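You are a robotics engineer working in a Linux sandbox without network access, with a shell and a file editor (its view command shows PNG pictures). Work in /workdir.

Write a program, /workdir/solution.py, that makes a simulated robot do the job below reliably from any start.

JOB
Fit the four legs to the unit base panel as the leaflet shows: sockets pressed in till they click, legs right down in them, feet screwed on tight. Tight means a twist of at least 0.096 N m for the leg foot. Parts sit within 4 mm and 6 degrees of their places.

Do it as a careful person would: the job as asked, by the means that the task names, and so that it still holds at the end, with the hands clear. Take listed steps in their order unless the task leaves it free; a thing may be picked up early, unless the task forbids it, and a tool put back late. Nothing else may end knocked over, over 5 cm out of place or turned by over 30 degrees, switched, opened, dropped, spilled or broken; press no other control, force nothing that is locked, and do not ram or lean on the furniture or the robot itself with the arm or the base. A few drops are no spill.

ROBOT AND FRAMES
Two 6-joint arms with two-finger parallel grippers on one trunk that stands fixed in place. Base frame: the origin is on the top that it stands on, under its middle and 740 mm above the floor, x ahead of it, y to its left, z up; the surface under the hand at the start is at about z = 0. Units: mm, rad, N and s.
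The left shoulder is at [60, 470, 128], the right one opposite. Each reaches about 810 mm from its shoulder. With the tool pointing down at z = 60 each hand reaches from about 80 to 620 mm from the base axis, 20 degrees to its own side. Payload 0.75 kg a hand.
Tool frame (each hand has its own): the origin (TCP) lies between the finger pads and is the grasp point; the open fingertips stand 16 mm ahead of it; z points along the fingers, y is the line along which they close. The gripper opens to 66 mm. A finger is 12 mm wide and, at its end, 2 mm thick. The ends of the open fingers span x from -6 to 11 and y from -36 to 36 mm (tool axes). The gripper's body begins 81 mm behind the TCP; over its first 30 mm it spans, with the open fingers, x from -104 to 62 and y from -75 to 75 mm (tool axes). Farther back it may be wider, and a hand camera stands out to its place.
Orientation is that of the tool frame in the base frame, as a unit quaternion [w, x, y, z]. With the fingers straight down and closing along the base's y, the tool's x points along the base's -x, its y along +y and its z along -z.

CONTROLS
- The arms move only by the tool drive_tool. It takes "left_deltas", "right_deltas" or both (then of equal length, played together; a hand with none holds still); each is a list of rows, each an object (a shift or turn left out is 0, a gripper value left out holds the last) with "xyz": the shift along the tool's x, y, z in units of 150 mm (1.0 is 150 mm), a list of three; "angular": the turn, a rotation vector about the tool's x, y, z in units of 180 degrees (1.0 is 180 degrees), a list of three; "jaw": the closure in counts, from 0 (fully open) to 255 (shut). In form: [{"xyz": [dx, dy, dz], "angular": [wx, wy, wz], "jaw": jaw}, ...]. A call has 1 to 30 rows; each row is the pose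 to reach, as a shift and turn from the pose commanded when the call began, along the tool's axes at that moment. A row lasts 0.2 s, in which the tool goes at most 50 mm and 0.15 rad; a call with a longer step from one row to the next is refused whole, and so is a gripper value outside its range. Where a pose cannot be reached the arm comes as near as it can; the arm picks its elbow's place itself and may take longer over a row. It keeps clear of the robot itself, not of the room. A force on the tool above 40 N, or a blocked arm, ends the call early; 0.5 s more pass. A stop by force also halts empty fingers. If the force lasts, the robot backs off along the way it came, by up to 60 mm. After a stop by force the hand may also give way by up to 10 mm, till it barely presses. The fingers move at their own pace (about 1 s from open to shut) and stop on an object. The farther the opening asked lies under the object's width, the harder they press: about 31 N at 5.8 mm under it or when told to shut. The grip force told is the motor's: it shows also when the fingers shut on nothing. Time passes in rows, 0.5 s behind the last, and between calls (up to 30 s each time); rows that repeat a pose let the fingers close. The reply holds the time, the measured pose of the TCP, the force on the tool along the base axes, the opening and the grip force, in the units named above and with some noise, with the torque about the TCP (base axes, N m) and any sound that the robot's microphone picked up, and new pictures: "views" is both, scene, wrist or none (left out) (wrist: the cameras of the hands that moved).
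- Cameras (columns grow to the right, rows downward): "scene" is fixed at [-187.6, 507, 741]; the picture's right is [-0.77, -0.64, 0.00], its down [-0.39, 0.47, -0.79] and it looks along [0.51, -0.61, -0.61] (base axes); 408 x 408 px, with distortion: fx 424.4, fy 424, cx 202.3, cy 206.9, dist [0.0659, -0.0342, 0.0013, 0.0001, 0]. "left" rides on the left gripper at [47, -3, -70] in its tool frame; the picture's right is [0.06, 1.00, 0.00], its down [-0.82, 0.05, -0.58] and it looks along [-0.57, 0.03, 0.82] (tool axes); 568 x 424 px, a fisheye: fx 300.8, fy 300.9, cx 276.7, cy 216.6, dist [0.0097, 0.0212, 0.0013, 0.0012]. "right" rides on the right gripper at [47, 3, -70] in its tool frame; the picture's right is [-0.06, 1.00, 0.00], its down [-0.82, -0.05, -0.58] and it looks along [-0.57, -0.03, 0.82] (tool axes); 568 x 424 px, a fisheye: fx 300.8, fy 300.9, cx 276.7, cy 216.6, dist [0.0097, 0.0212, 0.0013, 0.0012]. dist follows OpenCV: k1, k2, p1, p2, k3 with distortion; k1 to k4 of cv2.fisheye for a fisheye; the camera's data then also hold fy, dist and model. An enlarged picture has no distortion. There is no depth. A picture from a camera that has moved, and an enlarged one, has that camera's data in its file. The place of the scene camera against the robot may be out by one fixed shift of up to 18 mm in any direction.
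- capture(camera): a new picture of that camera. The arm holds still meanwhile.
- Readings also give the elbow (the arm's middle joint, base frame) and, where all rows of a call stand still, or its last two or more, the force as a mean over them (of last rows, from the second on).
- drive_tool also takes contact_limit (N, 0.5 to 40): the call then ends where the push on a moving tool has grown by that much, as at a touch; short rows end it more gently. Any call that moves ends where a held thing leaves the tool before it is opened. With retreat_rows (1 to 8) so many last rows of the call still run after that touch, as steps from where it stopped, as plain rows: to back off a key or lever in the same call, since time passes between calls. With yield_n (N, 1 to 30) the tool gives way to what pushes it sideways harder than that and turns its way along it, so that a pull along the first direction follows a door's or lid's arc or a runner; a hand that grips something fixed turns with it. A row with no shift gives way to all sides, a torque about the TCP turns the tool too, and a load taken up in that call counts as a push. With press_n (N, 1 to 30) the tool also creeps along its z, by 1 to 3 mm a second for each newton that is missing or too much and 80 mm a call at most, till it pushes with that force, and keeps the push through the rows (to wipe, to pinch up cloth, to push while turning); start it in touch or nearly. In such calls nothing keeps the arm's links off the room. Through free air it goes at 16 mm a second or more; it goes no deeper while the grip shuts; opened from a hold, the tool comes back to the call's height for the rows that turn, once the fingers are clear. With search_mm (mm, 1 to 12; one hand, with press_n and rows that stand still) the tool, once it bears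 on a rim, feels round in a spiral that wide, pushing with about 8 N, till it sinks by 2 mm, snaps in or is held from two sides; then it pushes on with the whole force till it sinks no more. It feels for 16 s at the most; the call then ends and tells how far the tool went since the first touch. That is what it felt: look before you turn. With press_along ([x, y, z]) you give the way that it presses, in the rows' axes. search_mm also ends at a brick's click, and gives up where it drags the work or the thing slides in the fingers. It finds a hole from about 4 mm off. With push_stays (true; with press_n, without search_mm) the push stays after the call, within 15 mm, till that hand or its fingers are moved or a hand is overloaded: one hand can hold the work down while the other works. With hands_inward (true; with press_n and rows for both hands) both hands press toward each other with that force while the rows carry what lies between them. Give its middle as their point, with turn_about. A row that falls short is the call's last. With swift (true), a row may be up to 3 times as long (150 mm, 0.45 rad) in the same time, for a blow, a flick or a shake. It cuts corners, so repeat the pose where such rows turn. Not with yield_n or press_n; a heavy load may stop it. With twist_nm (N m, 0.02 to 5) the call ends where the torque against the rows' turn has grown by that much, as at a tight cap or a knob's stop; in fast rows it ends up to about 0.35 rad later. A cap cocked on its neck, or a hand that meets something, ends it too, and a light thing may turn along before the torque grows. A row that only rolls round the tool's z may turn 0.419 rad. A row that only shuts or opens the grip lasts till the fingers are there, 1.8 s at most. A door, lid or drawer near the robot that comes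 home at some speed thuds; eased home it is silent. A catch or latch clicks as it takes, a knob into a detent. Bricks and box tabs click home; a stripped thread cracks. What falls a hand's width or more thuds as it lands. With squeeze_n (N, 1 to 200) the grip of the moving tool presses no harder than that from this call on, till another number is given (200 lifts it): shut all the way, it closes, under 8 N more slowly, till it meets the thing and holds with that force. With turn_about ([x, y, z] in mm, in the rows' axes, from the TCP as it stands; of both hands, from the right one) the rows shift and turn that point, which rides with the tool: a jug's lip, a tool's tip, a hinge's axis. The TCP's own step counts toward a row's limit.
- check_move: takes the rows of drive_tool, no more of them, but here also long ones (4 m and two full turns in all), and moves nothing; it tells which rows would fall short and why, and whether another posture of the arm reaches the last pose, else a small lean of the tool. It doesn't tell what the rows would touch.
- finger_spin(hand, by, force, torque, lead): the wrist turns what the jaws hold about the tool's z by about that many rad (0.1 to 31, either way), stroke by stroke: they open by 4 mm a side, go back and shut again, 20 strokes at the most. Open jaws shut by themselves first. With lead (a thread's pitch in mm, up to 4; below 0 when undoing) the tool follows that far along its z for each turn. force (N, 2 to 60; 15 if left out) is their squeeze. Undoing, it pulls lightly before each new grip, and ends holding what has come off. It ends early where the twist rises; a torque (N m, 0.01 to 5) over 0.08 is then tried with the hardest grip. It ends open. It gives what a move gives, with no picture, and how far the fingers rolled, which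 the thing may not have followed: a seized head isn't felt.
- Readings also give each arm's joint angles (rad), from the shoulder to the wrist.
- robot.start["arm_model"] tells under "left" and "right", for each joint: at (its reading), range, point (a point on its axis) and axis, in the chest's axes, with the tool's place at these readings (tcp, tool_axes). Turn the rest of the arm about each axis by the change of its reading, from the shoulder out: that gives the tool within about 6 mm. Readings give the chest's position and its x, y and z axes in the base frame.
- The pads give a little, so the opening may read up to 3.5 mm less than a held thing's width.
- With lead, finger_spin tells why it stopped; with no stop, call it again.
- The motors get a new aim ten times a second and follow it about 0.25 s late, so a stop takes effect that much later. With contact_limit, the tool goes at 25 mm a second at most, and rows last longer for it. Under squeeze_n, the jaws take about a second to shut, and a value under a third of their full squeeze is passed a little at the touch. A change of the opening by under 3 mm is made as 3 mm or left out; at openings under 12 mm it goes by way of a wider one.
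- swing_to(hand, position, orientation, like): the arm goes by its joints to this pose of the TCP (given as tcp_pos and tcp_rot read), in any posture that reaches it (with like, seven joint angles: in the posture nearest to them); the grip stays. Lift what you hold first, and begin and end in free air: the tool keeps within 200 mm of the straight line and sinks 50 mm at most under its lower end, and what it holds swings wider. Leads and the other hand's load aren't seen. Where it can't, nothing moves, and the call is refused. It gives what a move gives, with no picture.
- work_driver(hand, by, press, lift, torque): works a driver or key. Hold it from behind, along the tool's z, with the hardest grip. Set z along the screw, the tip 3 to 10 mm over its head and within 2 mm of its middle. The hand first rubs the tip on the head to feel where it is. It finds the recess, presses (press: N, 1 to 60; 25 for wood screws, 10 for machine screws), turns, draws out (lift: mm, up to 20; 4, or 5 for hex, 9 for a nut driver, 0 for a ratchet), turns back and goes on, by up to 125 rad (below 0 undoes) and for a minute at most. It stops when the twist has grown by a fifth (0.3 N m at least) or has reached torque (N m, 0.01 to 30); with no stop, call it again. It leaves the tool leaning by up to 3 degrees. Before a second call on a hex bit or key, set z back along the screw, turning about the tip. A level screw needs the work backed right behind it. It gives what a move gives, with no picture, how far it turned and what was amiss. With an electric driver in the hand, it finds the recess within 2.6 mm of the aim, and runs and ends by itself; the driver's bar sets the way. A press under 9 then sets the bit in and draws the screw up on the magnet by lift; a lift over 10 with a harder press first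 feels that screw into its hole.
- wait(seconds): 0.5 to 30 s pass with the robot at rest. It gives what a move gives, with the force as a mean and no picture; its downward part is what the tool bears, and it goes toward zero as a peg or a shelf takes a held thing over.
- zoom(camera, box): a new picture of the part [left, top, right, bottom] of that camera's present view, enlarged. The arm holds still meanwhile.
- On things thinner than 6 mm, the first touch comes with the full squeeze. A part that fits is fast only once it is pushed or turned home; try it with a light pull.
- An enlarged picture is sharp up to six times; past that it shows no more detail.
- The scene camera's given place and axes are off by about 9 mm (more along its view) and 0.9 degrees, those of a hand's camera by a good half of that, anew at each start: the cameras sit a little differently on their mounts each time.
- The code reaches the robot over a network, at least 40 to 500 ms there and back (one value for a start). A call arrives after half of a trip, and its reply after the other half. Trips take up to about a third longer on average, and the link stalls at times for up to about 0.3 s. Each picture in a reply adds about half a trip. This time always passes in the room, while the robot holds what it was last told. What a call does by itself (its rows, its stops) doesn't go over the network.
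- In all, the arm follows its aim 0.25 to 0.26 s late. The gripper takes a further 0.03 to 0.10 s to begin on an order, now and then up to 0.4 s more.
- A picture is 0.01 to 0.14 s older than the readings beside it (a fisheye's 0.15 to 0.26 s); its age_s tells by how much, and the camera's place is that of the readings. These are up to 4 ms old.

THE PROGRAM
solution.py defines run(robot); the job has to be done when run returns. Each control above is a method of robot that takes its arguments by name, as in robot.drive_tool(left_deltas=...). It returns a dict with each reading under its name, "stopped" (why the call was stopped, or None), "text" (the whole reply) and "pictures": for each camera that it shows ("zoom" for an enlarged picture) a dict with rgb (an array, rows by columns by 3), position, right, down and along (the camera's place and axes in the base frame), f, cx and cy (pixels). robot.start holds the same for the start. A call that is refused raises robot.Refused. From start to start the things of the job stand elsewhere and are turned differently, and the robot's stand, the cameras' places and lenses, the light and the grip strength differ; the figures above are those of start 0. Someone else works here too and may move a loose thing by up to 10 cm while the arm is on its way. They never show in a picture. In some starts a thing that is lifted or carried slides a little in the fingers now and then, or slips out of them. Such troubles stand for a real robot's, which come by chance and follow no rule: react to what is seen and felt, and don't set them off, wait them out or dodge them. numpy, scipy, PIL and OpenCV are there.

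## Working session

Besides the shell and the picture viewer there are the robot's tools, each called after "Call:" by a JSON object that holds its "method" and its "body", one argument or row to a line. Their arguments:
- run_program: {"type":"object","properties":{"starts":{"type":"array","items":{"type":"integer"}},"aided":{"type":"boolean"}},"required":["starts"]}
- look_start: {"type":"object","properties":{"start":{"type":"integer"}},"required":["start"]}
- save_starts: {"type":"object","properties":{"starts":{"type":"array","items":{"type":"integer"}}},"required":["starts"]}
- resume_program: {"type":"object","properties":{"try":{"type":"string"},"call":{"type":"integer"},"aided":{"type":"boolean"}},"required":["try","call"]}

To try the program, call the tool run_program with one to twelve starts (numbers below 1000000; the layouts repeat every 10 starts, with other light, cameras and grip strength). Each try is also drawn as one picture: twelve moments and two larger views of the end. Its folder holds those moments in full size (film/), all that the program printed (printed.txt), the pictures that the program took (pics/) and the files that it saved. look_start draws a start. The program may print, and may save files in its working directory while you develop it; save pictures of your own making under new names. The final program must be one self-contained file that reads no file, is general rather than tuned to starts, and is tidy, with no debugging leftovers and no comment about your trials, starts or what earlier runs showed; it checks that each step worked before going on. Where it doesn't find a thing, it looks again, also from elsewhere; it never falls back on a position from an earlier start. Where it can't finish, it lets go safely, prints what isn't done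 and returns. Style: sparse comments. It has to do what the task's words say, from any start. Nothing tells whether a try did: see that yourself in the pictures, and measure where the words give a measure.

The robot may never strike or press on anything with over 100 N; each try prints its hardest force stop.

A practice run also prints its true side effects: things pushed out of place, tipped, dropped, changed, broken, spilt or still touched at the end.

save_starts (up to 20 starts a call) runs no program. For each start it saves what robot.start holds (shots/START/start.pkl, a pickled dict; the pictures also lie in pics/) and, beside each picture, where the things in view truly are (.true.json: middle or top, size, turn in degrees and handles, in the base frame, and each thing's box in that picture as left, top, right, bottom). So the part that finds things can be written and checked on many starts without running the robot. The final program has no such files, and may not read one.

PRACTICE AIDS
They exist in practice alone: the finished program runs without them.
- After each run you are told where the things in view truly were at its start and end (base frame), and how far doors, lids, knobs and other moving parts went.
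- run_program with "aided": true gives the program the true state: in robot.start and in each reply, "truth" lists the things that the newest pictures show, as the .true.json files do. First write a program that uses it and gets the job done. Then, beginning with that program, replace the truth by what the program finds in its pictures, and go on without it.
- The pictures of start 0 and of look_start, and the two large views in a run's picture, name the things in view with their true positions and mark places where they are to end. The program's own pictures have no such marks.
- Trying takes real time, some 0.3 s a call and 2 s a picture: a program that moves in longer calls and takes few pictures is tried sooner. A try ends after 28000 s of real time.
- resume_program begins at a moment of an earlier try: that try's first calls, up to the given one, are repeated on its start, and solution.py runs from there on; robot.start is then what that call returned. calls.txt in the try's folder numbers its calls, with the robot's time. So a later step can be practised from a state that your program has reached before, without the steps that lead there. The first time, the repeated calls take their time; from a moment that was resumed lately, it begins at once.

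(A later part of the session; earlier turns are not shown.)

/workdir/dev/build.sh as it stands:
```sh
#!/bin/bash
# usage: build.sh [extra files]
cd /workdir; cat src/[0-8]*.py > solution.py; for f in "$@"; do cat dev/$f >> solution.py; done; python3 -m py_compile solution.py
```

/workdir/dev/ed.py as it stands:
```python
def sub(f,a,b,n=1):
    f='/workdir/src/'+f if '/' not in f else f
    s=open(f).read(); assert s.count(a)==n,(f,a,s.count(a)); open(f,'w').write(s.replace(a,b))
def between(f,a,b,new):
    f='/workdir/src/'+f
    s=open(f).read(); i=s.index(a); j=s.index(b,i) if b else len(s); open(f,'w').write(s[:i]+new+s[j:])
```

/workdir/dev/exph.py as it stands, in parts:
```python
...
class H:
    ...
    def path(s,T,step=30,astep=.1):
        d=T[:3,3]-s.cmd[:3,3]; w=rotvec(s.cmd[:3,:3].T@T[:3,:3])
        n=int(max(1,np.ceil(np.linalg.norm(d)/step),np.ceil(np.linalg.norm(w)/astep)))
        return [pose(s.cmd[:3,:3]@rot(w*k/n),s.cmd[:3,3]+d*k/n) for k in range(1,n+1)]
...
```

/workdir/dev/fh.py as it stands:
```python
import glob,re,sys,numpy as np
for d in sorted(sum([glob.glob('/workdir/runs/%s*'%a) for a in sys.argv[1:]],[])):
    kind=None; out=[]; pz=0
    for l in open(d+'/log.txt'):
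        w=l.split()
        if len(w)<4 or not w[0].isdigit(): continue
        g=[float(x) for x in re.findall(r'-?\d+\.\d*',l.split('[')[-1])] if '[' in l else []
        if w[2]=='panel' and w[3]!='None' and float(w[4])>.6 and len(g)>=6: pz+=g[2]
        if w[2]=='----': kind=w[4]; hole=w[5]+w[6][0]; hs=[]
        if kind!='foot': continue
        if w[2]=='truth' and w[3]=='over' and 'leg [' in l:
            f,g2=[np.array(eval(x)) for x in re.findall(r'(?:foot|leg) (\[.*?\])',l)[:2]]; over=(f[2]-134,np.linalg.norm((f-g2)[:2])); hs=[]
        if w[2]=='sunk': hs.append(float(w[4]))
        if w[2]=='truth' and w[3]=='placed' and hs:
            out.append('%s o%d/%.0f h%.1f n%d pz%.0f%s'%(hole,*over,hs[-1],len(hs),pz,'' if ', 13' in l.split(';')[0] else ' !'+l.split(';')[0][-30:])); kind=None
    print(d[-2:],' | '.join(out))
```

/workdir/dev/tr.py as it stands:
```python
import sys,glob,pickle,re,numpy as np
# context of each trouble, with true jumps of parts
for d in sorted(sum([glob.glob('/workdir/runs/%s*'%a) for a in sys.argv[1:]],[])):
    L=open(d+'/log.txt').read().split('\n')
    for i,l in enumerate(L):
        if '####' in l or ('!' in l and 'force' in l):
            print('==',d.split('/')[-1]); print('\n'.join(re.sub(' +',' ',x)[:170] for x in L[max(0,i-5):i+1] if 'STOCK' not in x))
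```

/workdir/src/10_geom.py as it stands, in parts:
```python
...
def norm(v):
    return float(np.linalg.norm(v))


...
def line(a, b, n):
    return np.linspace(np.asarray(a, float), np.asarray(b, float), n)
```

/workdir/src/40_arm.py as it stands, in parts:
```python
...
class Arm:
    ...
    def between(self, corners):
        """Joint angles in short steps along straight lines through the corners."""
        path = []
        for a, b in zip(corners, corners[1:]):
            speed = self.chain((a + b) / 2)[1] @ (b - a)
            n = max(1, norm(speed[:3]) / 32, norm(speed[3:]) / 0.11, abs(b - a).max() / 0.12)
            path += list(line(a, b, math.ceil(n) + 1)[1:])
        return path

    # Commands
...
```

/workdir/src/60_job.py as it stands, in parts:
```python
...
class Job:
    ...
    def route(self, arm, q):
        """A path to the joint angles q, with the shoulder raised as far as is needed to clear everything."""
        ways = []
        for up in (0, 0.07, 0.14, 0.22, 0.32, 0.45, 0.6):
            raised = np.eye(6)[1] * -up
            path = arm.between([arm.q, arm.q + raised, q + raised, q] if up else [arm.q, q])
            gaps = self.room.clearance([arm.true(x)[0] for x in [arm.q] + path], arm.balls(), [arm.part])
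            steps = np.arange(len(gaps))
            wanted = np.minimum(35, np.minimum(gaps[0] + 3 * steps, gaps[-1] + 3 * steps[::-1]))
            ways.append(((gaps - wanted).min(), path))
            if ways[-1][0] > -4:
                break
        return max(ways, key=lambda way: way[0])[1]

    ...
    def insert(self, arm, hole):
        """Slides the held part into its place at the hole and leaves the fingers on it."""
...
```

```bash
cd /workdir && cat > /tmp/p.py <<'EOF'
import sys; sys.path.insert(0,'dev')
from ed import *
f='60_job.py'
sub(f,'''        """A path to the joint angles q, with the shoulder raised as far as is needed to clear everything."""
        ways = []
''','''        """A path to the joint angles q, with the elbow bent and the shoulder raised enough to clear everything."""
        bent, ways = [x + np.array([0, -1, 1, 0, 0, 0]) * max(0, arm.crook + 0.6 - x[2]) for x in (arm.q, q)], []
''')
sub(f,"path = arm.between([arm.q, arm.q + raised, q + raised, q] if up else [arm.q, q])","path = arm.between([arm.q, bent[0] + raised, bent[1] + raised, q])")
f='40_arm.py'
sub(f,"n = max(1, norm(speed[:3]) / 32,","n = max(norm(speed[:3]) / 32,")
sub(f,"""            path += list(line(a, b, math.ceil(n) + 1)[1:])
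        return path
""","""            path += list(line(a, b, math.ceil(n) + 1)[1:])
        return path or corners[-1:]
""")
EOF
python3 /tmp/p.py; python3 dev/final.py; dev/build.sh dbg.py; python3 dev/fh.py 037; grep -c . runs/037_start58/log.txt; grep -h "see leg" runs/037_start58/log.txt runs/037_start68/log.txt | awk '{print $5"/"$6}' | tr '\n' ' '
```

```text
once: []
1637 lines; longest 120
58 3r o8/1 h0.3 n2 pz-1 | 1r o8/1 h1.2 n4 pz-0 | 2r o10/2 h1.8 n4 pz0 | 0r o8/1 h0.7 n2 pz-0
61 3r o9/2 h2.0 n4 pz0 | 1r o10/1 h0.9 n3 pz1 | 2r o11/1 h0.4 n4 pz2 | 0r o8/0 h0.6 n1 pz1
66 3r o7/1 h1.1 n1 pz0 | 1r o9/1 h0.2 n1 pz-0 | 2r o9/1 h1.1 n4 pz-0 | 0r o12/0 h0.2 n2 pz-0
68 3r o10/3 h1.1 n4 pz-1 | 1r o10/2 h0.5 n4 pz0 | 2r o11/1 h0.7 n4 pz0 | 0r o8/2 h2.0 n3 pz0
391
119/0.62 128/0.91 132/0.93 107/0.97 161/0.85 140/0.97 143/0.99 74/0.75 141/0.86 120/0.95 120/0.94 72/1.00 138/0.82 114/0.89 130/1.00 71/1.00 82/0.85 85/1.00 67/0.82 49/0.98 130/0.68 138/0.93 135/0.96 105/0.98 167/0.87 129/0.90 142/1.00 84/0.83 155/0.93 131/1.00 121/0.94 66/0.99 139/0.85 104/0.79 130/1.00 65/1.00 81/0.87 83/1.00 50/0.94 54/0.86 
```

Call:
{"method": "run_program", "body": {
  "starts": [61,71,81,63],
  "aided": true
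}}

```text
start 61: the program ran to its end; ended at 1726 s after 1309 calls; force stops 0; side effects: none; picture: runs/040_start61/film.png
truly, at the start (base frame, mm): unit leg middle [252.0, -438.0, 48.0], turned 76.0 degrees; unit leg middle [337.0, -387.0, 48.0], turned -113.0 degrees; unit leg middle [412.0, -398.0, 48.0], turned 125.0 degrees; unit leg middle [453.0, -471.0, 48.0], turned -70.0 degrees; leg socket middle [483.0, 222.0, 22.0], turned -99.0 degrees; leg foot middle [135.0, -345.0, 21.0], turned 62.0 degrees; leg socket middle [483.0, 141.0, 22.0], turned 5.0 degrees; leg foot middle [218.0, -217.0, 21.0], turned 174.0 degrees; leg socket middle [275.0, 213.0, 22.0], turned -97.0 degrees; leg foot middle [551.0, -507.0, 21.0], turned 157.0 degrees; leg socket middle [338.0, 138.0, 28.0], turned -90.0 degrees; leg foot middle [338.0, -520.0, 21.0], turned -51.0 degrees; unit base panel middle [400.0, -150.0, 9.0], turned -90.0 degrees
truly, at the end (base frame, mm): unit leg middle [319.0, -297.0, 71.0], turned 32.0 degrees; unit leg middle [487.0, -22.0, 71.0], turned 119.0 degrees; unit leg middle [327.0, -17.0, 71.0], turned 10.0 degrees; unit leg middle [479.0, -302.0, 71.0], turned -156.0 degrees; leg socket middle [487.0, -22.0, 28.0], turned -128.0 degrees; leg foot middle [319.0, -297.0, 122.0], turned -23.0 degrees; leg socket middle [479.0, -302.0, 28.0], turned -78.0 degrees; leg foot middle [479.0, -302.0, 122.0], turned 38.0 degrees; leg socket middle [319.0, -297.0, 28.0], turned 2.0 degrees; leg foot middle [327.0, -17.0, 122.0], turned 53.0 degrees; leg socket middle [327.0, -17.0, 28.0], turned -108.0 degrees; leg foot middle [487.0, -22.0, 122.0], turned -34.0 degrees; unit base panel middle [403.0, -160.0,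 9.0], turned -92.0 degrees
Trouble: the fingers missed the socket
All sockets, legs and feet are fitted.

start 71: the program ran to its end; ended at 1641 s after 1234 calls; force stops 0; side effects: none; picture: runs/040_start71/film.png
truly, at the start (base frame, mm): unit leg middle [252.0, -438.0, 48.0], turned 76.0 degrees; unit leg middle [337.0, -387.0, 48.0], turned -113.0 degrees; unit leg middle [412.0, -398.0, 48.0], turned 125.0 degrees; unit leg middle [453.0, -471.0, 48.0], turned -70.0 degrees; leg socket middle [483.0, 222.0, 22.0], turned -99.0 degrees; leg foot middle [135.0, -345.0, 21.0], turned 62.0 degrees; leg socket middle [483.0, 141.0, 22.0], turned 5.0 degrees; leg foot middle [218.0, -217.0, 21.0], turned 174.0 degrees; leg socket middle [275.0, 213.0, 22.0], turned -97.0 degrees; leg foot middle [551.0, -507.0, 21.0], turned 157.0 degrees; leg socket middle [338.0, 138.0, 28.0], turned -90.0 degrees; leg foot middle [338.0, -520.0, 21.0], turned -51.0 degrees; unit base panel middle [400.0, -150.0, 9.0], turned -90.0 degrees; leaflet middle [670.0, -97.0, 133.0], turned -84.0 degrees
truly, at the end (base frame, mm): unit leg middle [319.0, -300.0, 71.0], turned 30.0 degrees; unit leg middle [488.0, -25.0, 71.0], turned 115.0 degrees; unit leg middle [328.0, -20.0, 71.0], turned 7.0 degrees; leg socket middle [488.0, -26.0, 28.0], turned -155.0 degrees; leg foot middle [319.0, -300.0, 122.0], turned -21.0 degrees; leg socket middle [479.0, -305.0, 28.0], turned -77.0 degrees; leg foot middle [479.0, -306.0, 122.0], turned 48.0 degrees; leg socket middle [319.0, -300.0, 28.0], turned 0.0 degrees; leg foot middle [488.0, -25.0, 122.0], turned 24.0 degrees; leg socket middle [328.0, -20.0, 28.0], turned -109.0 degrees; leg foot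 middle [328.0, -20.0, 122.0], turned -149.0 degrees; unit base panel middle [404.0, -163.0, 9.0], turned -92.0 degrees
All sockets, legs and feet are fitted.

start 81: the program ran to its end; ended at 1580 s after 1236 calls; force stops 0; side effects: none; picture: runs/040_start81/film.png
truly, at the start (base frame, mm): unit leg middle [252.0, -438.0, 48.0], turned 76.0 degrees; unit leg middle [337.0, -387.0, 48.0], turned -113.0 degrees; unit leg middle [412.0, -398.0, 48.0], turned 125.0 degrees; unit leg middle [453.0, -471.0, 48.0], turned -70.0 degrees; leg socket middle [483.0, 222.0, 22.0], turned -99.0 degrees; leg foot middle [135.0, -345.0, 21.0], turned 62.0 degrees; leg socket middle [483.0, 141.0, 22.0], turned 5.0 degrees; leg foot middle [218.0, -217.0, 21.0], turned 174.0 degrees; leg socket middle [275.0, 213.0, 22.0], turned -97.0 degrees; leg foot middle [551.0, -507.0, 21.0], turned 157.0 degrees; leg socket middle [338.0, 138.0, 28.0], turned -90.0 degrees; leg foot middle [338.0, -520.0, 21.0], turned -51.0 degrees; unit base panel middle [400.0, -150.0, 9.0], turned -90.0 degrees
truly, at the end (base frame, mm): unit leg middle [318.0, -289.0, 71.0], turned 33.0 degrees; unit leg middle [476.0, -8.0, 71.0], turned 134.0 degrees; unit leg middle [316.0, -9.0, 71.0], turned 12.0 degrees; unit leg middle [477.0, -288.0, 71.0], turned -156.0 degrees; leg socket middle [476.0, -8.0, 28.0], turned -148.0 degrees; leg foot middle [318.0, -289.0, 122.0], turned -22.0 degrees; leg socket middle [478.0, -288.0, 28.0], turned -76.0 degrees; leg foot middle [477.0, -288.0, 122.0], turned 38.0 degrees; leg socket middle [318.0, -289.0, 28.0], turned 1.0 degrees; leg foot middle [476.0, -8.0, 122.0], turned 54.0 degrees; leg socket middle [316.0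, -9.0, 28.0], turned -106.0 degrees; leg foot middle [316.0, -9.0, 122.0], turned -145.0 degrees; unit base panel middle [397.0, -148.0, 9.0], turned -90.0 degrees
All sockets, legs and feet are fitted.

start 63: the program ran to its end; ended at 1963 s after 1214 calls; force stops 1, the hardest at 42 N; side effects: none; picture: runs/040_start63/film.png
truly, at the start (base frame, mm): unit leg middle [165.0, -298.0, 48.0], turned -123.0 degrees; unit leg middle [380.0, -447.0, 48.0], turned -68.0 degrees; unit leg middle [415.0, -386.0, 48.0], turned 92.0 degrees; unit leg middle [490.0, -405.0, 48.0], turned -150.0 degrees; leg socket middle [528.0, 110.0, 22.0], turned 168.0 degrees; leg foot middle [198.0, -459.0, 21.0], turned 25.0 degrees; leg socket middle [422.0, 138.0, 28.0], turned -90.0 degrees; leg foot middle [705.0, -360.0, 21.0], turned 14.0 degrees; leg socket middle [338.0, 222.0, 28.0], turned -90.0 degrees; leg foot middle [401.0, -577.0, 21.0], turned -80.0 degrees; leg socket middle [338.0, 138.0, 28.0], turned -90.0 degrees; leg foot middle [670.0, -554.0, 21.0], turned 111.0 degrees; unit base panel middle [400.0, -150.0, 9.0], turned -90.0 degrees
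truly, at the end (base frame, mm): unit leg middle [316.0, -288.0, 71.0], turned 127.0 degrees; unit leg middle [479.0, -9.0, 71.0], turned 147.0 degrees; unit leg middle [476.0, -290.0, 71.0], turned 0.0 degrees; unit leg middle [319.0, -7.0, 71.0], turned 12.0 degrees; leg socket middle [479.0, -9.0, 28.0], turned 147.0 degrees; leg foot middle [316.0, -288.0, 122.0], turned -6.0 degrees; leg socket middle [319.0, -7.0, 28.0], turned -115.0 degrees; leg foot middle [476.0, -290.0, 122.0], turned -106.0 degrees; leg socket middle [315.0, -287.0, 28.0], turned 10.0 degrees; leg foot middle [319.0, -7.0, 122.0], turned 108.0 degrees; leg socket middle [475.0, -289.0, 28.0], turned 106.0 degrees; leg foot middle [479.0, -9.0, 122.0], turned -8.0 degrees; unit base panel middle [397.0, -148.0, 9.0], turned -91.0 degrees
All sockets, legs and feet are fitted.
```

```bash
cd /workdir && python3 dev/dg.py 040 | cut -c1-240; python3 dev/fh.py 040; python3 dev/tr.py 040 | cut -c1-170; cat dev/jump.py | head -12
```

```text
== 040_start61 ['1308', '1721s']
   113 #### trouble the fingers missed the socket
   568 ! right hand out of reach, approached as far as the arm can: row 1 (row 1: the arm can't take that pose f
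   carries 15 | 3r t44 s110 n12 k1 short=0 T 0.30/28 | 1r t30 s170 n8 k1 short=-1 T 0.23/39 | 2r t0 s190 n7 k1 short=1 T 0.58/54 | 0r t0 s190 n7 k1 short=0 T 0.45/53
   weak 1108:foot 45/0.69
== 040_start63 ['1213', '1956s']
   carries 13 | 3r t44 s110 n12 k1 short=0 T 0.38/60 | 1r t20 s160 n9 k1 short=1 T 0.29/28 | 2r t0 s190 n7 k1 short=0 T 0.26/43 | 0r t0 s190 n7 k1 short=-1 T 0.52/46
   weak short 8.88@17, 1002:foot 72/0.64, 1013:foot 42/0.66
== 040_start71 ['1233', '1634s']
   carries 14 | 3r t44 s110 n12 k1 short=-1 T 0.39/29 | 1r t30 s170 n8 k1 short=1 T 0.29/45 | 2r t0 s190 n7 k1 short=0 T 0.34/39 | 0r t0 s190 n7 k1 short=0 T 0.51/52
   weak 310:leg 143/0.74
== 040_start81 ['1235', '1576s']
   carries 14 | 3r t44 s120 n11 k1 short=0 T 0.43/48 | 1r t30 s170 n8 k1 short=0 T 0.37/48 | 2r t0 s190 n7 k1 short=1 T 0.37/41 | 0r t0 s190 n7 k1 short=0 T 0.55/53
   weak 308:leg 136/0.71, 496:leg 48/0.74, 1024:foot 82/0.73, 1035:foot 40/0.62
61 3r o8/2 h1.9 n4 pz-1 | 1r o10/1 h0.2 n3 pz0 | 2r o9/0 h0.9 n2 pz0 | 0r o9/1 h0.7 n1 pz0
63 3r o8/1 h1.2 n2 pz0 | 1r o12/3 h1.0 n2 pz1 | 2r o7/1 h0.1 n1 pz1 | 0r o9/1 h1.0 n1 pz1
71 3r o10/1 h0.9 n3 pz-0 | 1r o10/1 h1.0 n2 pz1 | 2r o8/1 h1.1 n4 pz2 | 0r o9/2 h1.0 n2 pz1
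81 3r o6/1 h2.3 n3 pz0 | 1r o10/1 h0.3 n5 pz1 | 2r o10/1 h1.1 n4 pz1 | 0r o10/1 h0.8 n1 pz1
== 040_start61
102 112s panel 1861 0.98 [-0.1 0.3 -0.2 -0. -0. -0.1] 0
102 112s ---- carry socket 3 left [484.2 218.8 22.6] 37.00 False
105 145s see socket 116 0.91 [ 1. 0.3 0.7 -1.2 -2.2 0.6]
112 152s at [-0.8 -0.9 0.9 -0.1 0.1 0.1]
113 154s #### trouble the fingers missed the socket
== 040_start63
201 309s truth over socket [479, -288, 44] y115 t0; panel [399, -148, 9] y-90 t0; 
202 311s sunk 0 6.79
203 312s sunk 0 1.30
204 314s sunk 0 1.29
205 315s sunk 3 0.90
206 318s ! drive_tool heard: snap | stopped in row 7 (right hand): the force on the tool passed its limit at 42 N (the readings are from after the stop)
import sys,glob,pickle,numpy as np
# loose things that moved while no hand was near
for d in sorted(sum([glob.glob('/workdir/runs/%s*'%a) for a in sys.argv[1:]],[])):
    L=pickle.load(open(d+'/log.pkl','rb')); last={}; tcp=None; held=-99
    for i,(name,kw,r) in enumerate(L):
        if min(r.get('left_width',66),r.get('right_width',66))<62: held=i
        T=r.get('truth') or []
        for kind in('socket','unit leg','foot','panel'):
            P=np.array([t['centre'] for t in T if kind in t['name'] and not(kind=='unit leg' and 'socket' in t['name'])],float)
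            if len(P)!=(1 if kind=='panel' else 4): continue
            if kind in last and last[kind][0]>held:
                D=np.linalg.norm(P[:,None]-last[kind][1][None],axis=-1)
```

```bash
cd /workdir && python3 dev/jump.py 040_start61; python3 dev/final.py && cp solution.py dev/final_v2.txt; grep -n "LOG\|TRUTH\|DEBUG\|SNAP\|CHECK\|open(" solution.py
```

```text
once: []
1637 lines; longest 120
```

Call:
{"method": "run_program", "body": {
  "starts": [100,101,102,103,104,105,106,107,108,109]
}}

```text
start 100: the program ran to its end; ended at 2036 s after 1230 calls; force stops 0; side effects: none; picture: runs/041_start100/film.png
truly, at the start (base frame, mm): unit leg middle [376.0, -496.0, 48.0], turned 143.0 degrees; unit leg middle [270.0, -415.0, 48.0], turned -88.0 degrees; unit leg middle [475.0, -380.0, 48.0], turned -103.0 degrees; unit leg middle [568.0, -394.0, 48.0], turned -180.0 degrees; leg socket middle [439.0, 293.0, 22.0], turned 123.0 degrees; leg foot middle [416.0, -670.0, 21.0], turned -141.0 degrees; leg socket middle [501.0, 120.0, 22.0], turned 113.0 degrees; leg foot middle [149.0, -296.0, 21.0], turned -32.0 degrees; leg socket middle [274.0, 215.0, 22.0], turned -89.0 degrees; leg foot middle [493.0, -486.0, 21.0], turned -34.0 degrees; leg socket middle [338.0, 138.0, 28.0], turned -90.0 degrees; leg foot middle [689.0, -534.0, 21.0], turned 80.0 degrees; unit base panel middle [400.0, -150.0, 9.0], turned -90.0 degrees
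truly, at the end (base frame, mm): unit leg middle [318.0, -290.0, 71.0], turned 70.0 degrees; unit leg middle [478.0, -291.0, 71.0], turned 177.0 degrees; unit leg middle [480.0, -10.0, 71.0], turned 129.0 degrees; unit leg middle [320.0, -10.0, 71.0], turned 68.0 degrees; leg socket middle [318.0, -289.0, 28.0], turned 67.0 degrees; leg foot middle [478.0, -291.0, 122.0], turned 154.0 degrees; leg socket middle [480.0, -10.0, 28.0], turned 93.0 degrees; leg foot middle [318.0, -290.0, 122.0], turned -155.0 degrees; leg socket middle [478.0, -290.0, 28.0], turned 21.0 degrees; leg foot middle [320.0, -10.0, 122.0], turned -131.0 degrees; leg socket middle [320.0, -9.0, 28.0], turned -110.0 degrees; leg foot middle [480.0, -10.0, 122.0], turned -32.0 degrees; unit base panel middle [399.0, -150.0, 9.0], turned -90.0 degrees
Trouble: a socket is not where it was
All sockets, legs and feet are fitted.

start 101: the program ran to its end; ended at 1635 s after 1159 calls; force stops 0; side effects: none; picture: runs/041_start101/film.png
truly, at the start (base frame, mm): unit leg middle [252.0, -438.0, 48.0], turned 76.0 degrees; unit leg middle [337.0, -387.0, 48.0], turned -113.0 degrees; unit leg middle [412.0, -398.0, 48.0], turned 125.0 degrees; unit leg middle [453.0, -471.0, 48.0], turned -70.0 degrees; leg socket middle [483.0, 222.0, 22.0], turned -99.0 degrees; leg foot middle [135.0, -345.0, 21.0], turned 62.0 degrees; leg socket middle [483.0, 141.0, 22.0], turned 5.0 degrees; leg foot middle [218.0, -217.0, 21.0], turned 174.0 degrees; leg socket middle [275.0, 213.0, 22.0], turned -97.0 degrees; leg foot middle [551.0, -507.0, 21.0], turned 157.0 degrees; leg socket middle [338.0, 138.0, 28.0], turned -90.0 degrees; leg foot middle [338.0, -520.0,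 21.0], turned -51.0 degrees; unit base panel middle [400.0, -150.0, 9.0], turned -90.0 degrees
truly, at the end (base frame, mm): unit leg middle [316.0, -290.0, 71.0], turned 32.0 degrees; unit leg middle [478.0, -11.0, 71.0], turned 126.0 degrees; unit leg middle [318.0, -10.0, 71.0], turned 8.0 degrees; unit leg middle [476.0, -292.0, 71.0], turned -155.0 degrees; leg socket middle [478.0, -12.0, 28.0], turned -150.0 degrees; leg foot middle [316.0, -290.0, 122.0], turned -22.0 degrees; leg socket middle [475.0, -292.0, 28.0], turned -78.0 degrees; leg foot middle [318.0, -10.0, 122.0], turned 15.0 degrees; leg socket middle [315.0, -290.0, 28.0], turned 2.0 degrees; leg foot middle [478.0, -11.0, 122.0], turned 34.0 degrees; leg socket middle [318.0, -10.0, 28.0], turned -106.0 degrees; leg foot middle [476.0, -292.0, 122.0], turned -126.0 degrees; unit base panel middle [397.0, -151.0, 9.0], turned -91.0 degrees
All sockets, legs and feet are fitted.

start 102: the program ran to its end; ended at 1866 s after 1161 calls; force stops 1, the hardest at 40 N; side effects: none; picture: runs/041_start102/film.png
truly, at the start (base frame, mm): unit leg middle [227.0, -431.0, 48.0], turned -118.0 degrees; unit leg middle [355.0, -399.0, 48.0], turned 173.0 degrees; unit leg middle [426.0, -377.0, 48.0], turned -100.0 degrees; unit leg middle [604.0, -337.0, 48.0], turned -77.0 degrees; leg socket middle [422.0, 222.0, 28.0], turned -90.0 degrees; leg foot middle [203.0, -580.0, 21.0], turned 84.0 degrees; leg socket middle [422.0, 138.0, 28.0], turned -90.0 degrees; leg foot middle [139.0, -276.0, 21.0], turned -113.0 degrees; leg socket middle [192.0, 240.0, 22.0], turned -131.0 degrees; leg foot middle [459.0, -480.0, 21.0], turned 156.0 degrees; leg socket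 middle [338.0, 138.0, 28.0], turned -90.0 degrees; leg foot middle [434.0, -619.0, 21.0], turned -167.0 degrees; unit base panel middle [400.0, -150.0, 9.0], turned -90.0 degrees
truly, at the end (base frame, mm): unit leg middle [318.0, -292.0, 71.0], turned 11.0 degrees; unit leg middle [323.0, -12.0, 71.0], turned -26.0 degrees; unit leg middle [478.0, -295.0, 71.0], turned 165.0 degrees; unit leg middle [483.0, -15.0, 71.0], turned 147.0 degrees; leg socket middle [483.0, -15.0, 28.0], turned -118.0 degrees; leg foot middle [318.0, -292.0, 122.0], turned 53.0 degrees; leg socket middle [323.0, -12.0, 28.0], turned -116.0 degrees; leg foot middle [478.0, -295.0, 122.0], turned 96.0 degrees; leg socket middle [318.0, -292.0, 28.0], turned 79.0 degrees; leg foot middle [483.0, -15.0, 122.0], turned -111.0 degrees; leg socket middle [478.0, -295.0, 28.0], turned 113.0 degrees; leg foot middle [323.0, -12.0, 122.0], turned 25.0 degrees; unit base panel middle [400.0, -153.0, 9.0], turned -91.0 degrees
All sockets, legs and feet are fitted.

start 103: the program ran to its end; ended at 1603 s after 1186 calls; force stops 0; side effects: none; picture: runs/041_start103/film.png
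truly, at the start (base frame, mm): unit leg middle [165.0, -298.0, 48.0], turned -123.0 degrees; unit leg middle [380.0, -447.0, 48.0], turned -68.0 degrees; unit leg middle [415.0, -386.0, 48.0], turned 92.0 degrees; unit leg middle [490.0, -405.0, 48.0], turned -150.0 degrees; leg socket middle [528.0, 110.0, 22.0], turned 168.0 degrees; leg foot middle [198.0, -459.0, 21.0], turned 25.0 degrees; leg socket middle [422.0, 138.0, 28.0], turned -90.0 degrees; leg foot middle [705.0, -360.0, 21.0], turned 14.0 degrees; leg socket middle [338.0, 222.0, 28.0], turned -90.0 degrees; leg foot middle [401.0, -577.0, 21.0], turned -80.0 degrees; leg socket middle [338.0, 138.0, 28.0], turned -90.0 degrees; leg foot middle [670.0, -554.0, 21.0], turned 111.0 degrees; unit base panel middle [400.0, -150.0, 9.0], turned -90.0 degrees; leaflet middle [689.0, -71.0, 133.0], turned -93.0 degrees
truly, at the end (base frame, mm): unit leg middle [317.0, -288.0, 71.0], turned 123.0 degrees; unit leg middle [477.0, -8.0, 71.0], turned 168.0 degrees; unit leg middle [476.0, -289.0, 71.0], turned -5.0 degrees; unit leg middle [317.0, -8.0, 71.0], turned 1.0 degrees; leg socket middle [478.0, -8.0, 28.0], turned 148.0 degrees; leg foot middle [317.0, -288.0, 122.0], turned 2.0 degrees; leg socket middle [476.0, -288.0, 28.0], turned -138.0 degrees; leg foot middle [476.0, -289.0, 122.0], turned -109.0 degrees; leg socket middle [316.0, -288.0, 28.0], turned 1.0 degrees; leg foot middle [317.0, -8.0, 122.0], turned 110.0 degrees; leg socket middle [318.0, -8.0, 28.0], turned -112.0 degrees; leg foot middle [477.0, -8.0, 122.0], turned 8.0 degrees; unit base panel middle [397.0, -148.0, 9.0], turned -90.0 degrees
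All sockets, legs and feet are fitted.

start 104: the program ran to its end; ended at 1565 s after 1150 calls; force stops 0; side effects: none; picture: runs/041_start104/film.png
truly, at the start (base frame, mm): unit leg middle [196.0, -270.0, 48.0], turned 128.0 degrees; unit leg middle [323.0, -399.0, 48.0], turned 66.0 degrees; unit leg middle [392.0, -393.0, 48.0], turned -89.0 degrees; unit leg middle [436.0, -444.0, 48.0], turned -97.0 degrees; leg socket middle [476.0, 278.0, 22.0], turned 62.0 degrees; leg foot middle [215.0, -477.0, 21.0], turned -84.0 degrees; leg socket middle [422.0, 138.0, 28.0], turned -90.0 degrees; leg foot middle [435.0, -640.0, 21.0], turned -5.0 degrees; leg socket middle [338.0, 222.0, 28.0], turned -90.0 degrees; leg foot middle [400.0, -537.0, 21.0], turned 0.0 degrees; leg socket middle [316.0, 73.0, 22.0], turned 0.0 degrees; leg foot middle [519.0, -511.0, 21.0], turned -135.0 degrees; unit base panel middle [400.0, -150.0, 9.0], turned -90.0 degrees
truly, at the end (base frame, mm): unit leg middle [323.0, -15.0, 71.0], turned -28.0 degrees; unit leg middle [483.0, -18.0, 71.0], turned -53.0 degrees; unit leg middle [318.0, -295.0, 71.0], turned -166.0 degrees; unit leg middle [478.0, -298.0, 71.0], turned -167.0 degrees; leg socket middle [478.0, -298.0, 28.0], turned -83.0 degrees; leg foot middle [318.0, -295.0, 122.0], turned -101.0 degrees; leg socket middle [324.0, -15.0, 28.0], turned -113.0 degrees; leg foot middle [483.0, -18.0, 122.0], turned 136.0 degrees; leg socket middle [318.0, -295.0, 28.0], turned -1.0 degrees; leg foot middle [478.0, -298.0, 122.0], turned -71.0 degrees; leg socket middle [484.0, -18.0, 28.0], turned 39.0 degrees; leg foot middle [323.0, -15.0, 122.0], turned 123.0 degrees; unit base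 panel middle [401.0, -157.0, 9.0], turned -91.0 degrees
All sockets, legs and feet are fitted.

start 105: the program ran to its end; ended at 2007 s after 1258 calls; force stops 1, the hardest at 40 N; side effects: none; picture: runs/041_start105/film.png
truly, at the start (base frame, mm): unit leg middle [125.0, -312.0, 48.0], turned 107.0 degrees; unit leg middle [292.0, -416.0, 48.0], turned 36.0 degrees; unit leg middle [436.0, -423.0, 48.0], turned -101.0 degrees; unit leg middle [668.0, -377.0, 48.0], turned 80.0 degrees; leg socket middle [580.0, 241.0, 22.0], turned -153.0 degrees; leg foot middle [238.0, -519.0, 21.0], turned 58.0 degrees; leg socket middle [490.0, 144.0, 22.0], turned 72.0 degrees; leg foot middle [379.0, -631.0, 21.0], turned -54.0 degrees; leg socket middle [458.0, 333.0, 22.0], turned -174.0 degrees; leg foot middle [516.0, -536.0, 21.0], turned 61.0 degrees; leg socket middle [338.0, 138.0, 28.0], turned -90.0 degrees; leg foot middle [751.0, -400.0, 21.0], turned 142.0 degrees; unit base panel middle [400.0, -150.0, 9.0], turned -90.0 degrees
truly, at the end (base frame, mm): unit leg middle [321.0, -298.0, 71.0], turned 177.0 degrees; unit leg middle [326.0, -17.0, 71.0], turned -163.0 degrees; unit leg middle [481.0, -301.0, 71.0], turned 163.0 degrees; unit leg middle [486.0, -20.0, 71.0], turned -49.0 degrees; leg socket middle [481.0, -300.0, 28.0], turned 138.0 degrees; leg foot middle [481.0, -301.0, 122.0], turned 73.0 degrees; leg socket middle [486.0, -20.0, 28.0], turned 21.0 degrees; leg foot middle [486.0, -20.0, 122.0], turned 72.0 degrees; leg socket middle [321.0, -297.0, 28.0], turned -104.0 degrees; leg foot middle [326.0, -17.0, 122.0], turned -117.0 degrees; leg socket middle [326.0, -17.0, 28.0], turned -111.0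 degrees; leg foot middle [321.0, -298.0, 122.0], turned 65.0 degrees; unit base panel middle [404.0, -159.0, 9.0], turned -91.0 degrees
Trouble: a socket is not where it was
All sockets, legs and feet are fitted.

start 106: the program ran to its end; ended at 1774 s after 1133 calls; force stops 0; side effects: none; picture: runs/041_start106/film.png
truly, at the start (base frame, mm): unit leg middle [134.0, -322.0, 48.0], turned -169.0 degrees; unit leg middle [350.0, -395.0, 48.0], turned -82.0 degrees; unit leg middle [505.0, -333.0, 48.0], turned 151.0 degrees; unit leg middle [572.0, -308.0, 48.0], turned -151.0 degrees; leg socket middle [445.0, 339.0, 22.0], turned -98.0 degrees; leg foot middle [493.0, -436.0, 21.0], turned 91.0 degrees; leg socket middle [461.0, 129.0, 22.0], turned 169.0 degrees; leg foot middle [217.0, -371.0, 21.0], turned 28.0 degrees; leg socket middle [153.0, 149.0, 22.0], turned -20.0 degrees; leg foot middle [297.0, -518.0, 21.0], turned -110.0 degrees; leg socket middle [266.0, 180.0, 22.0], turned 128.0 degrees; leg foot middle [494.0, -559.0, 21.0], turned -135.0 degrees
truly, at the end (base frame, mm): unit leg middle [313.0, -246.0, 71.0], turned -96.0 degrees; unit leg middle [461.0, 41.0, 71.0], turned 11.0 degrees; unit leg middle [301.0, 34.0, 71.0], turned 88.0 degrees; unit leg middle [473.0, -239.0, 71.0], turned 106.0 degrees; leg socket middle [313.0, -246.0, 28.0], turned -29.0 degrees; leg foot middle [473.0, -239.0, 122.0], turned 14.0 degrees; leg socket middle [473.0, -239.0, 28.0], turned 177.0 degrees; leg foot middle [313.0, -246.0, 122.0], turned -38.0 degrees; leg socket middle [301.0, 34.0, 28.0], turned -10.0 degrees; leg foot middle [461.0, 41.0, 122.0], turned 18.0 degrees; leg socket middle [461.0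, 41.0, 28.0], turned -113.0 degrees; leg foot middle [301.0, 34.0, 122.0], turned -165.0 degrees
All sockets, legs and feet are fitted.

start 107: the program ran to its end; ended at 1637 s after 1084 calls; force stops 0; side effects: none; picture: runs/041_start107/film.png
truly, at the start (base frame, mm): unit leg middle [61.0, -328.0, 48.0], turned -172.0 degrees; unit leg middle [269.0, -408.0, 48.0], turned 168.0 degrees; unit leg middle [384.0, -418.0, 48.0], turned -102.0 degrees; unit leg middle [439.0, -407.0, 48.0], turned -96.0 degrees; leg socket middle [372.0, 222.0, 28.0], turned -90.0 degrees; leg foot middle [241.0, -530.0, 21.0], turned 90.0 degrees; leg socket middle [372.0, 138.0, 28.0], turned -90.0 degrees; leg foot middle [152.0, -230.0, 21.0], turned -56.0 degrees; leg socket middle [164.0, 198.0, 22.0], turned 167.0 degrees; leg foot middle [487.0, -497.0, 21.0], turned -47.0 degrees; leg socket middle [288.0, 138.0, 28.0], turned -90.0 degrees; leg foot middle [350.0, -642.0, 21.0], turned 95.0 degrees; unit base panel middle [350.0, -150.0, 9.0], turned -90.0 degrees
truly, at the end (base frame, mm): unit leg middle [269.0, -289.0, 71.0], turned 38.0 degrees; unit leg middle [429.0, -288.0, 71.0], turned 62.0 degrees; unit leg middle [428.0, -7.0, 71.0], turned 151.0 degrees; unit leg middle [268.0, -8.0, 71.0], turned -147.0 degrees; leg socket middle [429.0, -288.0, 28.0], turned 97.0 degrees; leg foot middle [269.0, -289.0, 122.0], turned 50.0 degrees; leg socket middle [268.0, -9.0, 28.0], turned -114.0 degrees; leg foot middle [268.0, -8.0, 122.0], turned -167.0 degrees; leg socket middle [269.0, -289.0, 28.0], turned -72.0 degrees; leg foot middle [428.0, -7.0, 122.0], turned 100.0 degrees; leg socket middle [428.0, -8.0, 28.0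], turned 142.0 degrees; leg foot middle [429.0, -288.0, 122.0], turned 40.0 degrees; unit base panel middle [349.0, -148.0, 9.0], turned -90.0 degrees
All sockets, legs and feet are fitted.

start 108: the program ran to its end; ended at 1641 s after 1184 calls; force stops 0; side effects: none; picture: runs/041_start108/film.png
truly, at the start (base frame, mm): unit leg middle [215.0, -415.0, 48.0], turned -108.0 degrees; unit leg middle [367.0, -423.0, 48.0], turned -151.0 degrees; unit leg middle [435.0, -379.0, 48.0], turned -87.0 degrees; unit leg middle [520.0, -400.0, 48.0], turned -100.0 degrees; leg socket middle [426.0, 283.0, 23.0], turned 25.0 degrees; leg foot middle [233.0, -506.0, 21.0], turned -119.0 degrees; leg socket middle [486.0, 181.0, 22.0], turned -68.0 degrees; leg foot middle [576.0, -613.0, 21.0], turned -146.0 degrees; leg socket middle [271.0, 225.0, 22.0], turned -172.0 degrees; leg foot middle [480.0, -521.0, 21.0], turned -7.0 degrees; leg socket middle [338.0, 138.0, 28.0], turned -90.0 degrees; leg foot middle [221.0, -599.0, 21.0], turned 70.0 degrees; unit base panel middle [400.0, -150.0, 9.0], turned -90.0 degrees
truly, at the end (base frame, mm): unit leg middle [320.0, -297.0, 71.0], turned 7.0 degrees; unit leg middle [480.0, -305.0, 71.0], turned 173.0 degrees; unit leg middle [333.0, -17.0, 71.0], turned 55.0 degrees; leg socket middle [480.0, -305.0, 28.0], turned -169.0 degrees; leg foot middle [320.0, -297.0, 122.0], turned 176.0 degrees; leg socket middle [493.0, -25.0, 28.0], turned -110.0 degrees; leg foot middle [333.0, -17.0, 122.0], turned 28.0 degrees; leg socket middle [320.0, -297.0, 28.0], turned 17.0 degrees; leg foot middle [493.0, -25.0, 122.0], turned 94.0 degrees; leg socket middle [333.0, -17.0, 28.0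], turned -111.0 degrees; leg foot middle [480.0, -305.0, 122.0], turned 10.0 degrees; unit base panel middle [407.0, -161.0, 9.0], turned -93.0 degrees
All sockets, legs and feet are fitted.

start 109: the program ran to its end; ended at 1973 s after 1187 calls; force stops 0; side effects: none; picture: runs/041_start109/film.png
truly, at the start (base frame, mm): unit leg middle [285.0, -426.0, 48.0], turned -65.0 degrees; unit leg middle [350.0, -430.0, 48.0], turned -62.0 degrees; unit leg middle [433.0, -450.0, 48.0], turned 100.0 degrees; unit leg middle [420.0, -389.0, 48.0], turned -63.0 degrees; leg socket middle [424.0, 291.0, 22.0], turned -125.0 degrees; leg foot middle [211.0, -461.0, 21.0], turned 87.0 degrees; leg socket middle [491.0, 138.0, 22.0], turned -7.0 degrees; leg foot middle [156.0, -269.0, 21.0], turned 154.0 degrees; leg socket middle [227.0, 113.0, 22.0], turned 84.0 degrees; leg foot middle [531.0, -490.0, 21.0], turned -36.0 degrees; leg socket middle [338.0, 138.0, 28.0], turned -90.0 degrees; leg foot middle [705.0, -453.0, 21.0], turned 65.0 degrees; unit base panel middle [400.0, -150.0, 9.0], turned -90.0 degrees
truly, at the end (base frame, mm): unit leg middle [473.0, -291.0, 71.0], turned -166.0 degrees; unit leg middle [315.0, -9.0, 71.0], turned 97.0 degrees; unit leg middle [475.0, -11.0, 71.0], turned -160.0 degrees; unit leg middle [312.0, -289.0, 71.0], turned -152.0 degrees; leg socket middle [312.0, -289.0, 28.0], turned 75.0 degrees; leg foot middle [473.0, -291.0, 122.0], turned -81.0 degrees; leg socket middle [472.0, -291.0, 28.0], turned -83.0 degrees; leg foot middle [475.0, -11.0, 122.0], turned 97.0 degrees; leg socket middle [475.0, -11.0, 28.0], turned 53.0 degrees; leg foot middle [315.0, -9.0, 122.0], turned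 135.0 degrees; leg socket middle [315.0, -9.0, 28.0], turned -108.0 degrees; leg foot middle [312.0, -289.0, 122.0], turned -40.0 degrees; unit base panel middle [394.0, -150.0, 9.0], turned -91.0 degrees
All sockets, legs and feet are fitted.
```

View /workdir/runs/041_start108/film.png

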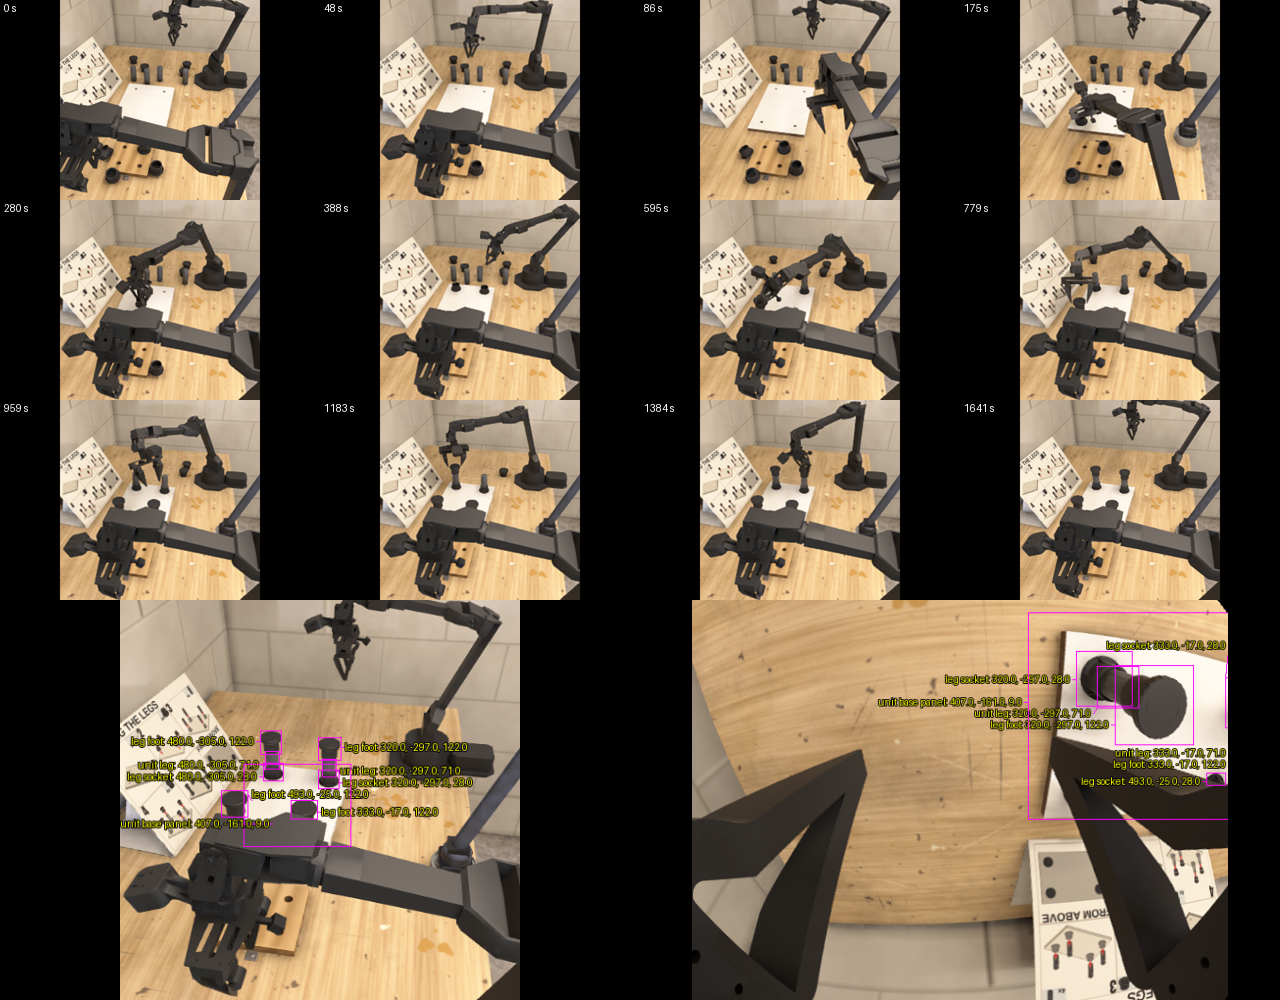

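```bash
cd /workdir && ls runs/041_start102; sed -n 200,204p runs/041_start102/calls.txt | cut -c1-250; for s in 102 105; do grep -n -i "force on\|stopped" runs/041_start$s/calls.txt | cut -c1-220 | head; done
```

```text
calls.txt
film
film.png
pics
printed.txt
solution.py
200 305.8 s drive_tool
201 307.2 s drive_tool
202 308.5 s drive_tool
203 309.9 s drive_tool
204 311.3 s drive_tool
```

```bash
cd /workdir && dev/build.sh dbg.py
```

```text
(no output)
```

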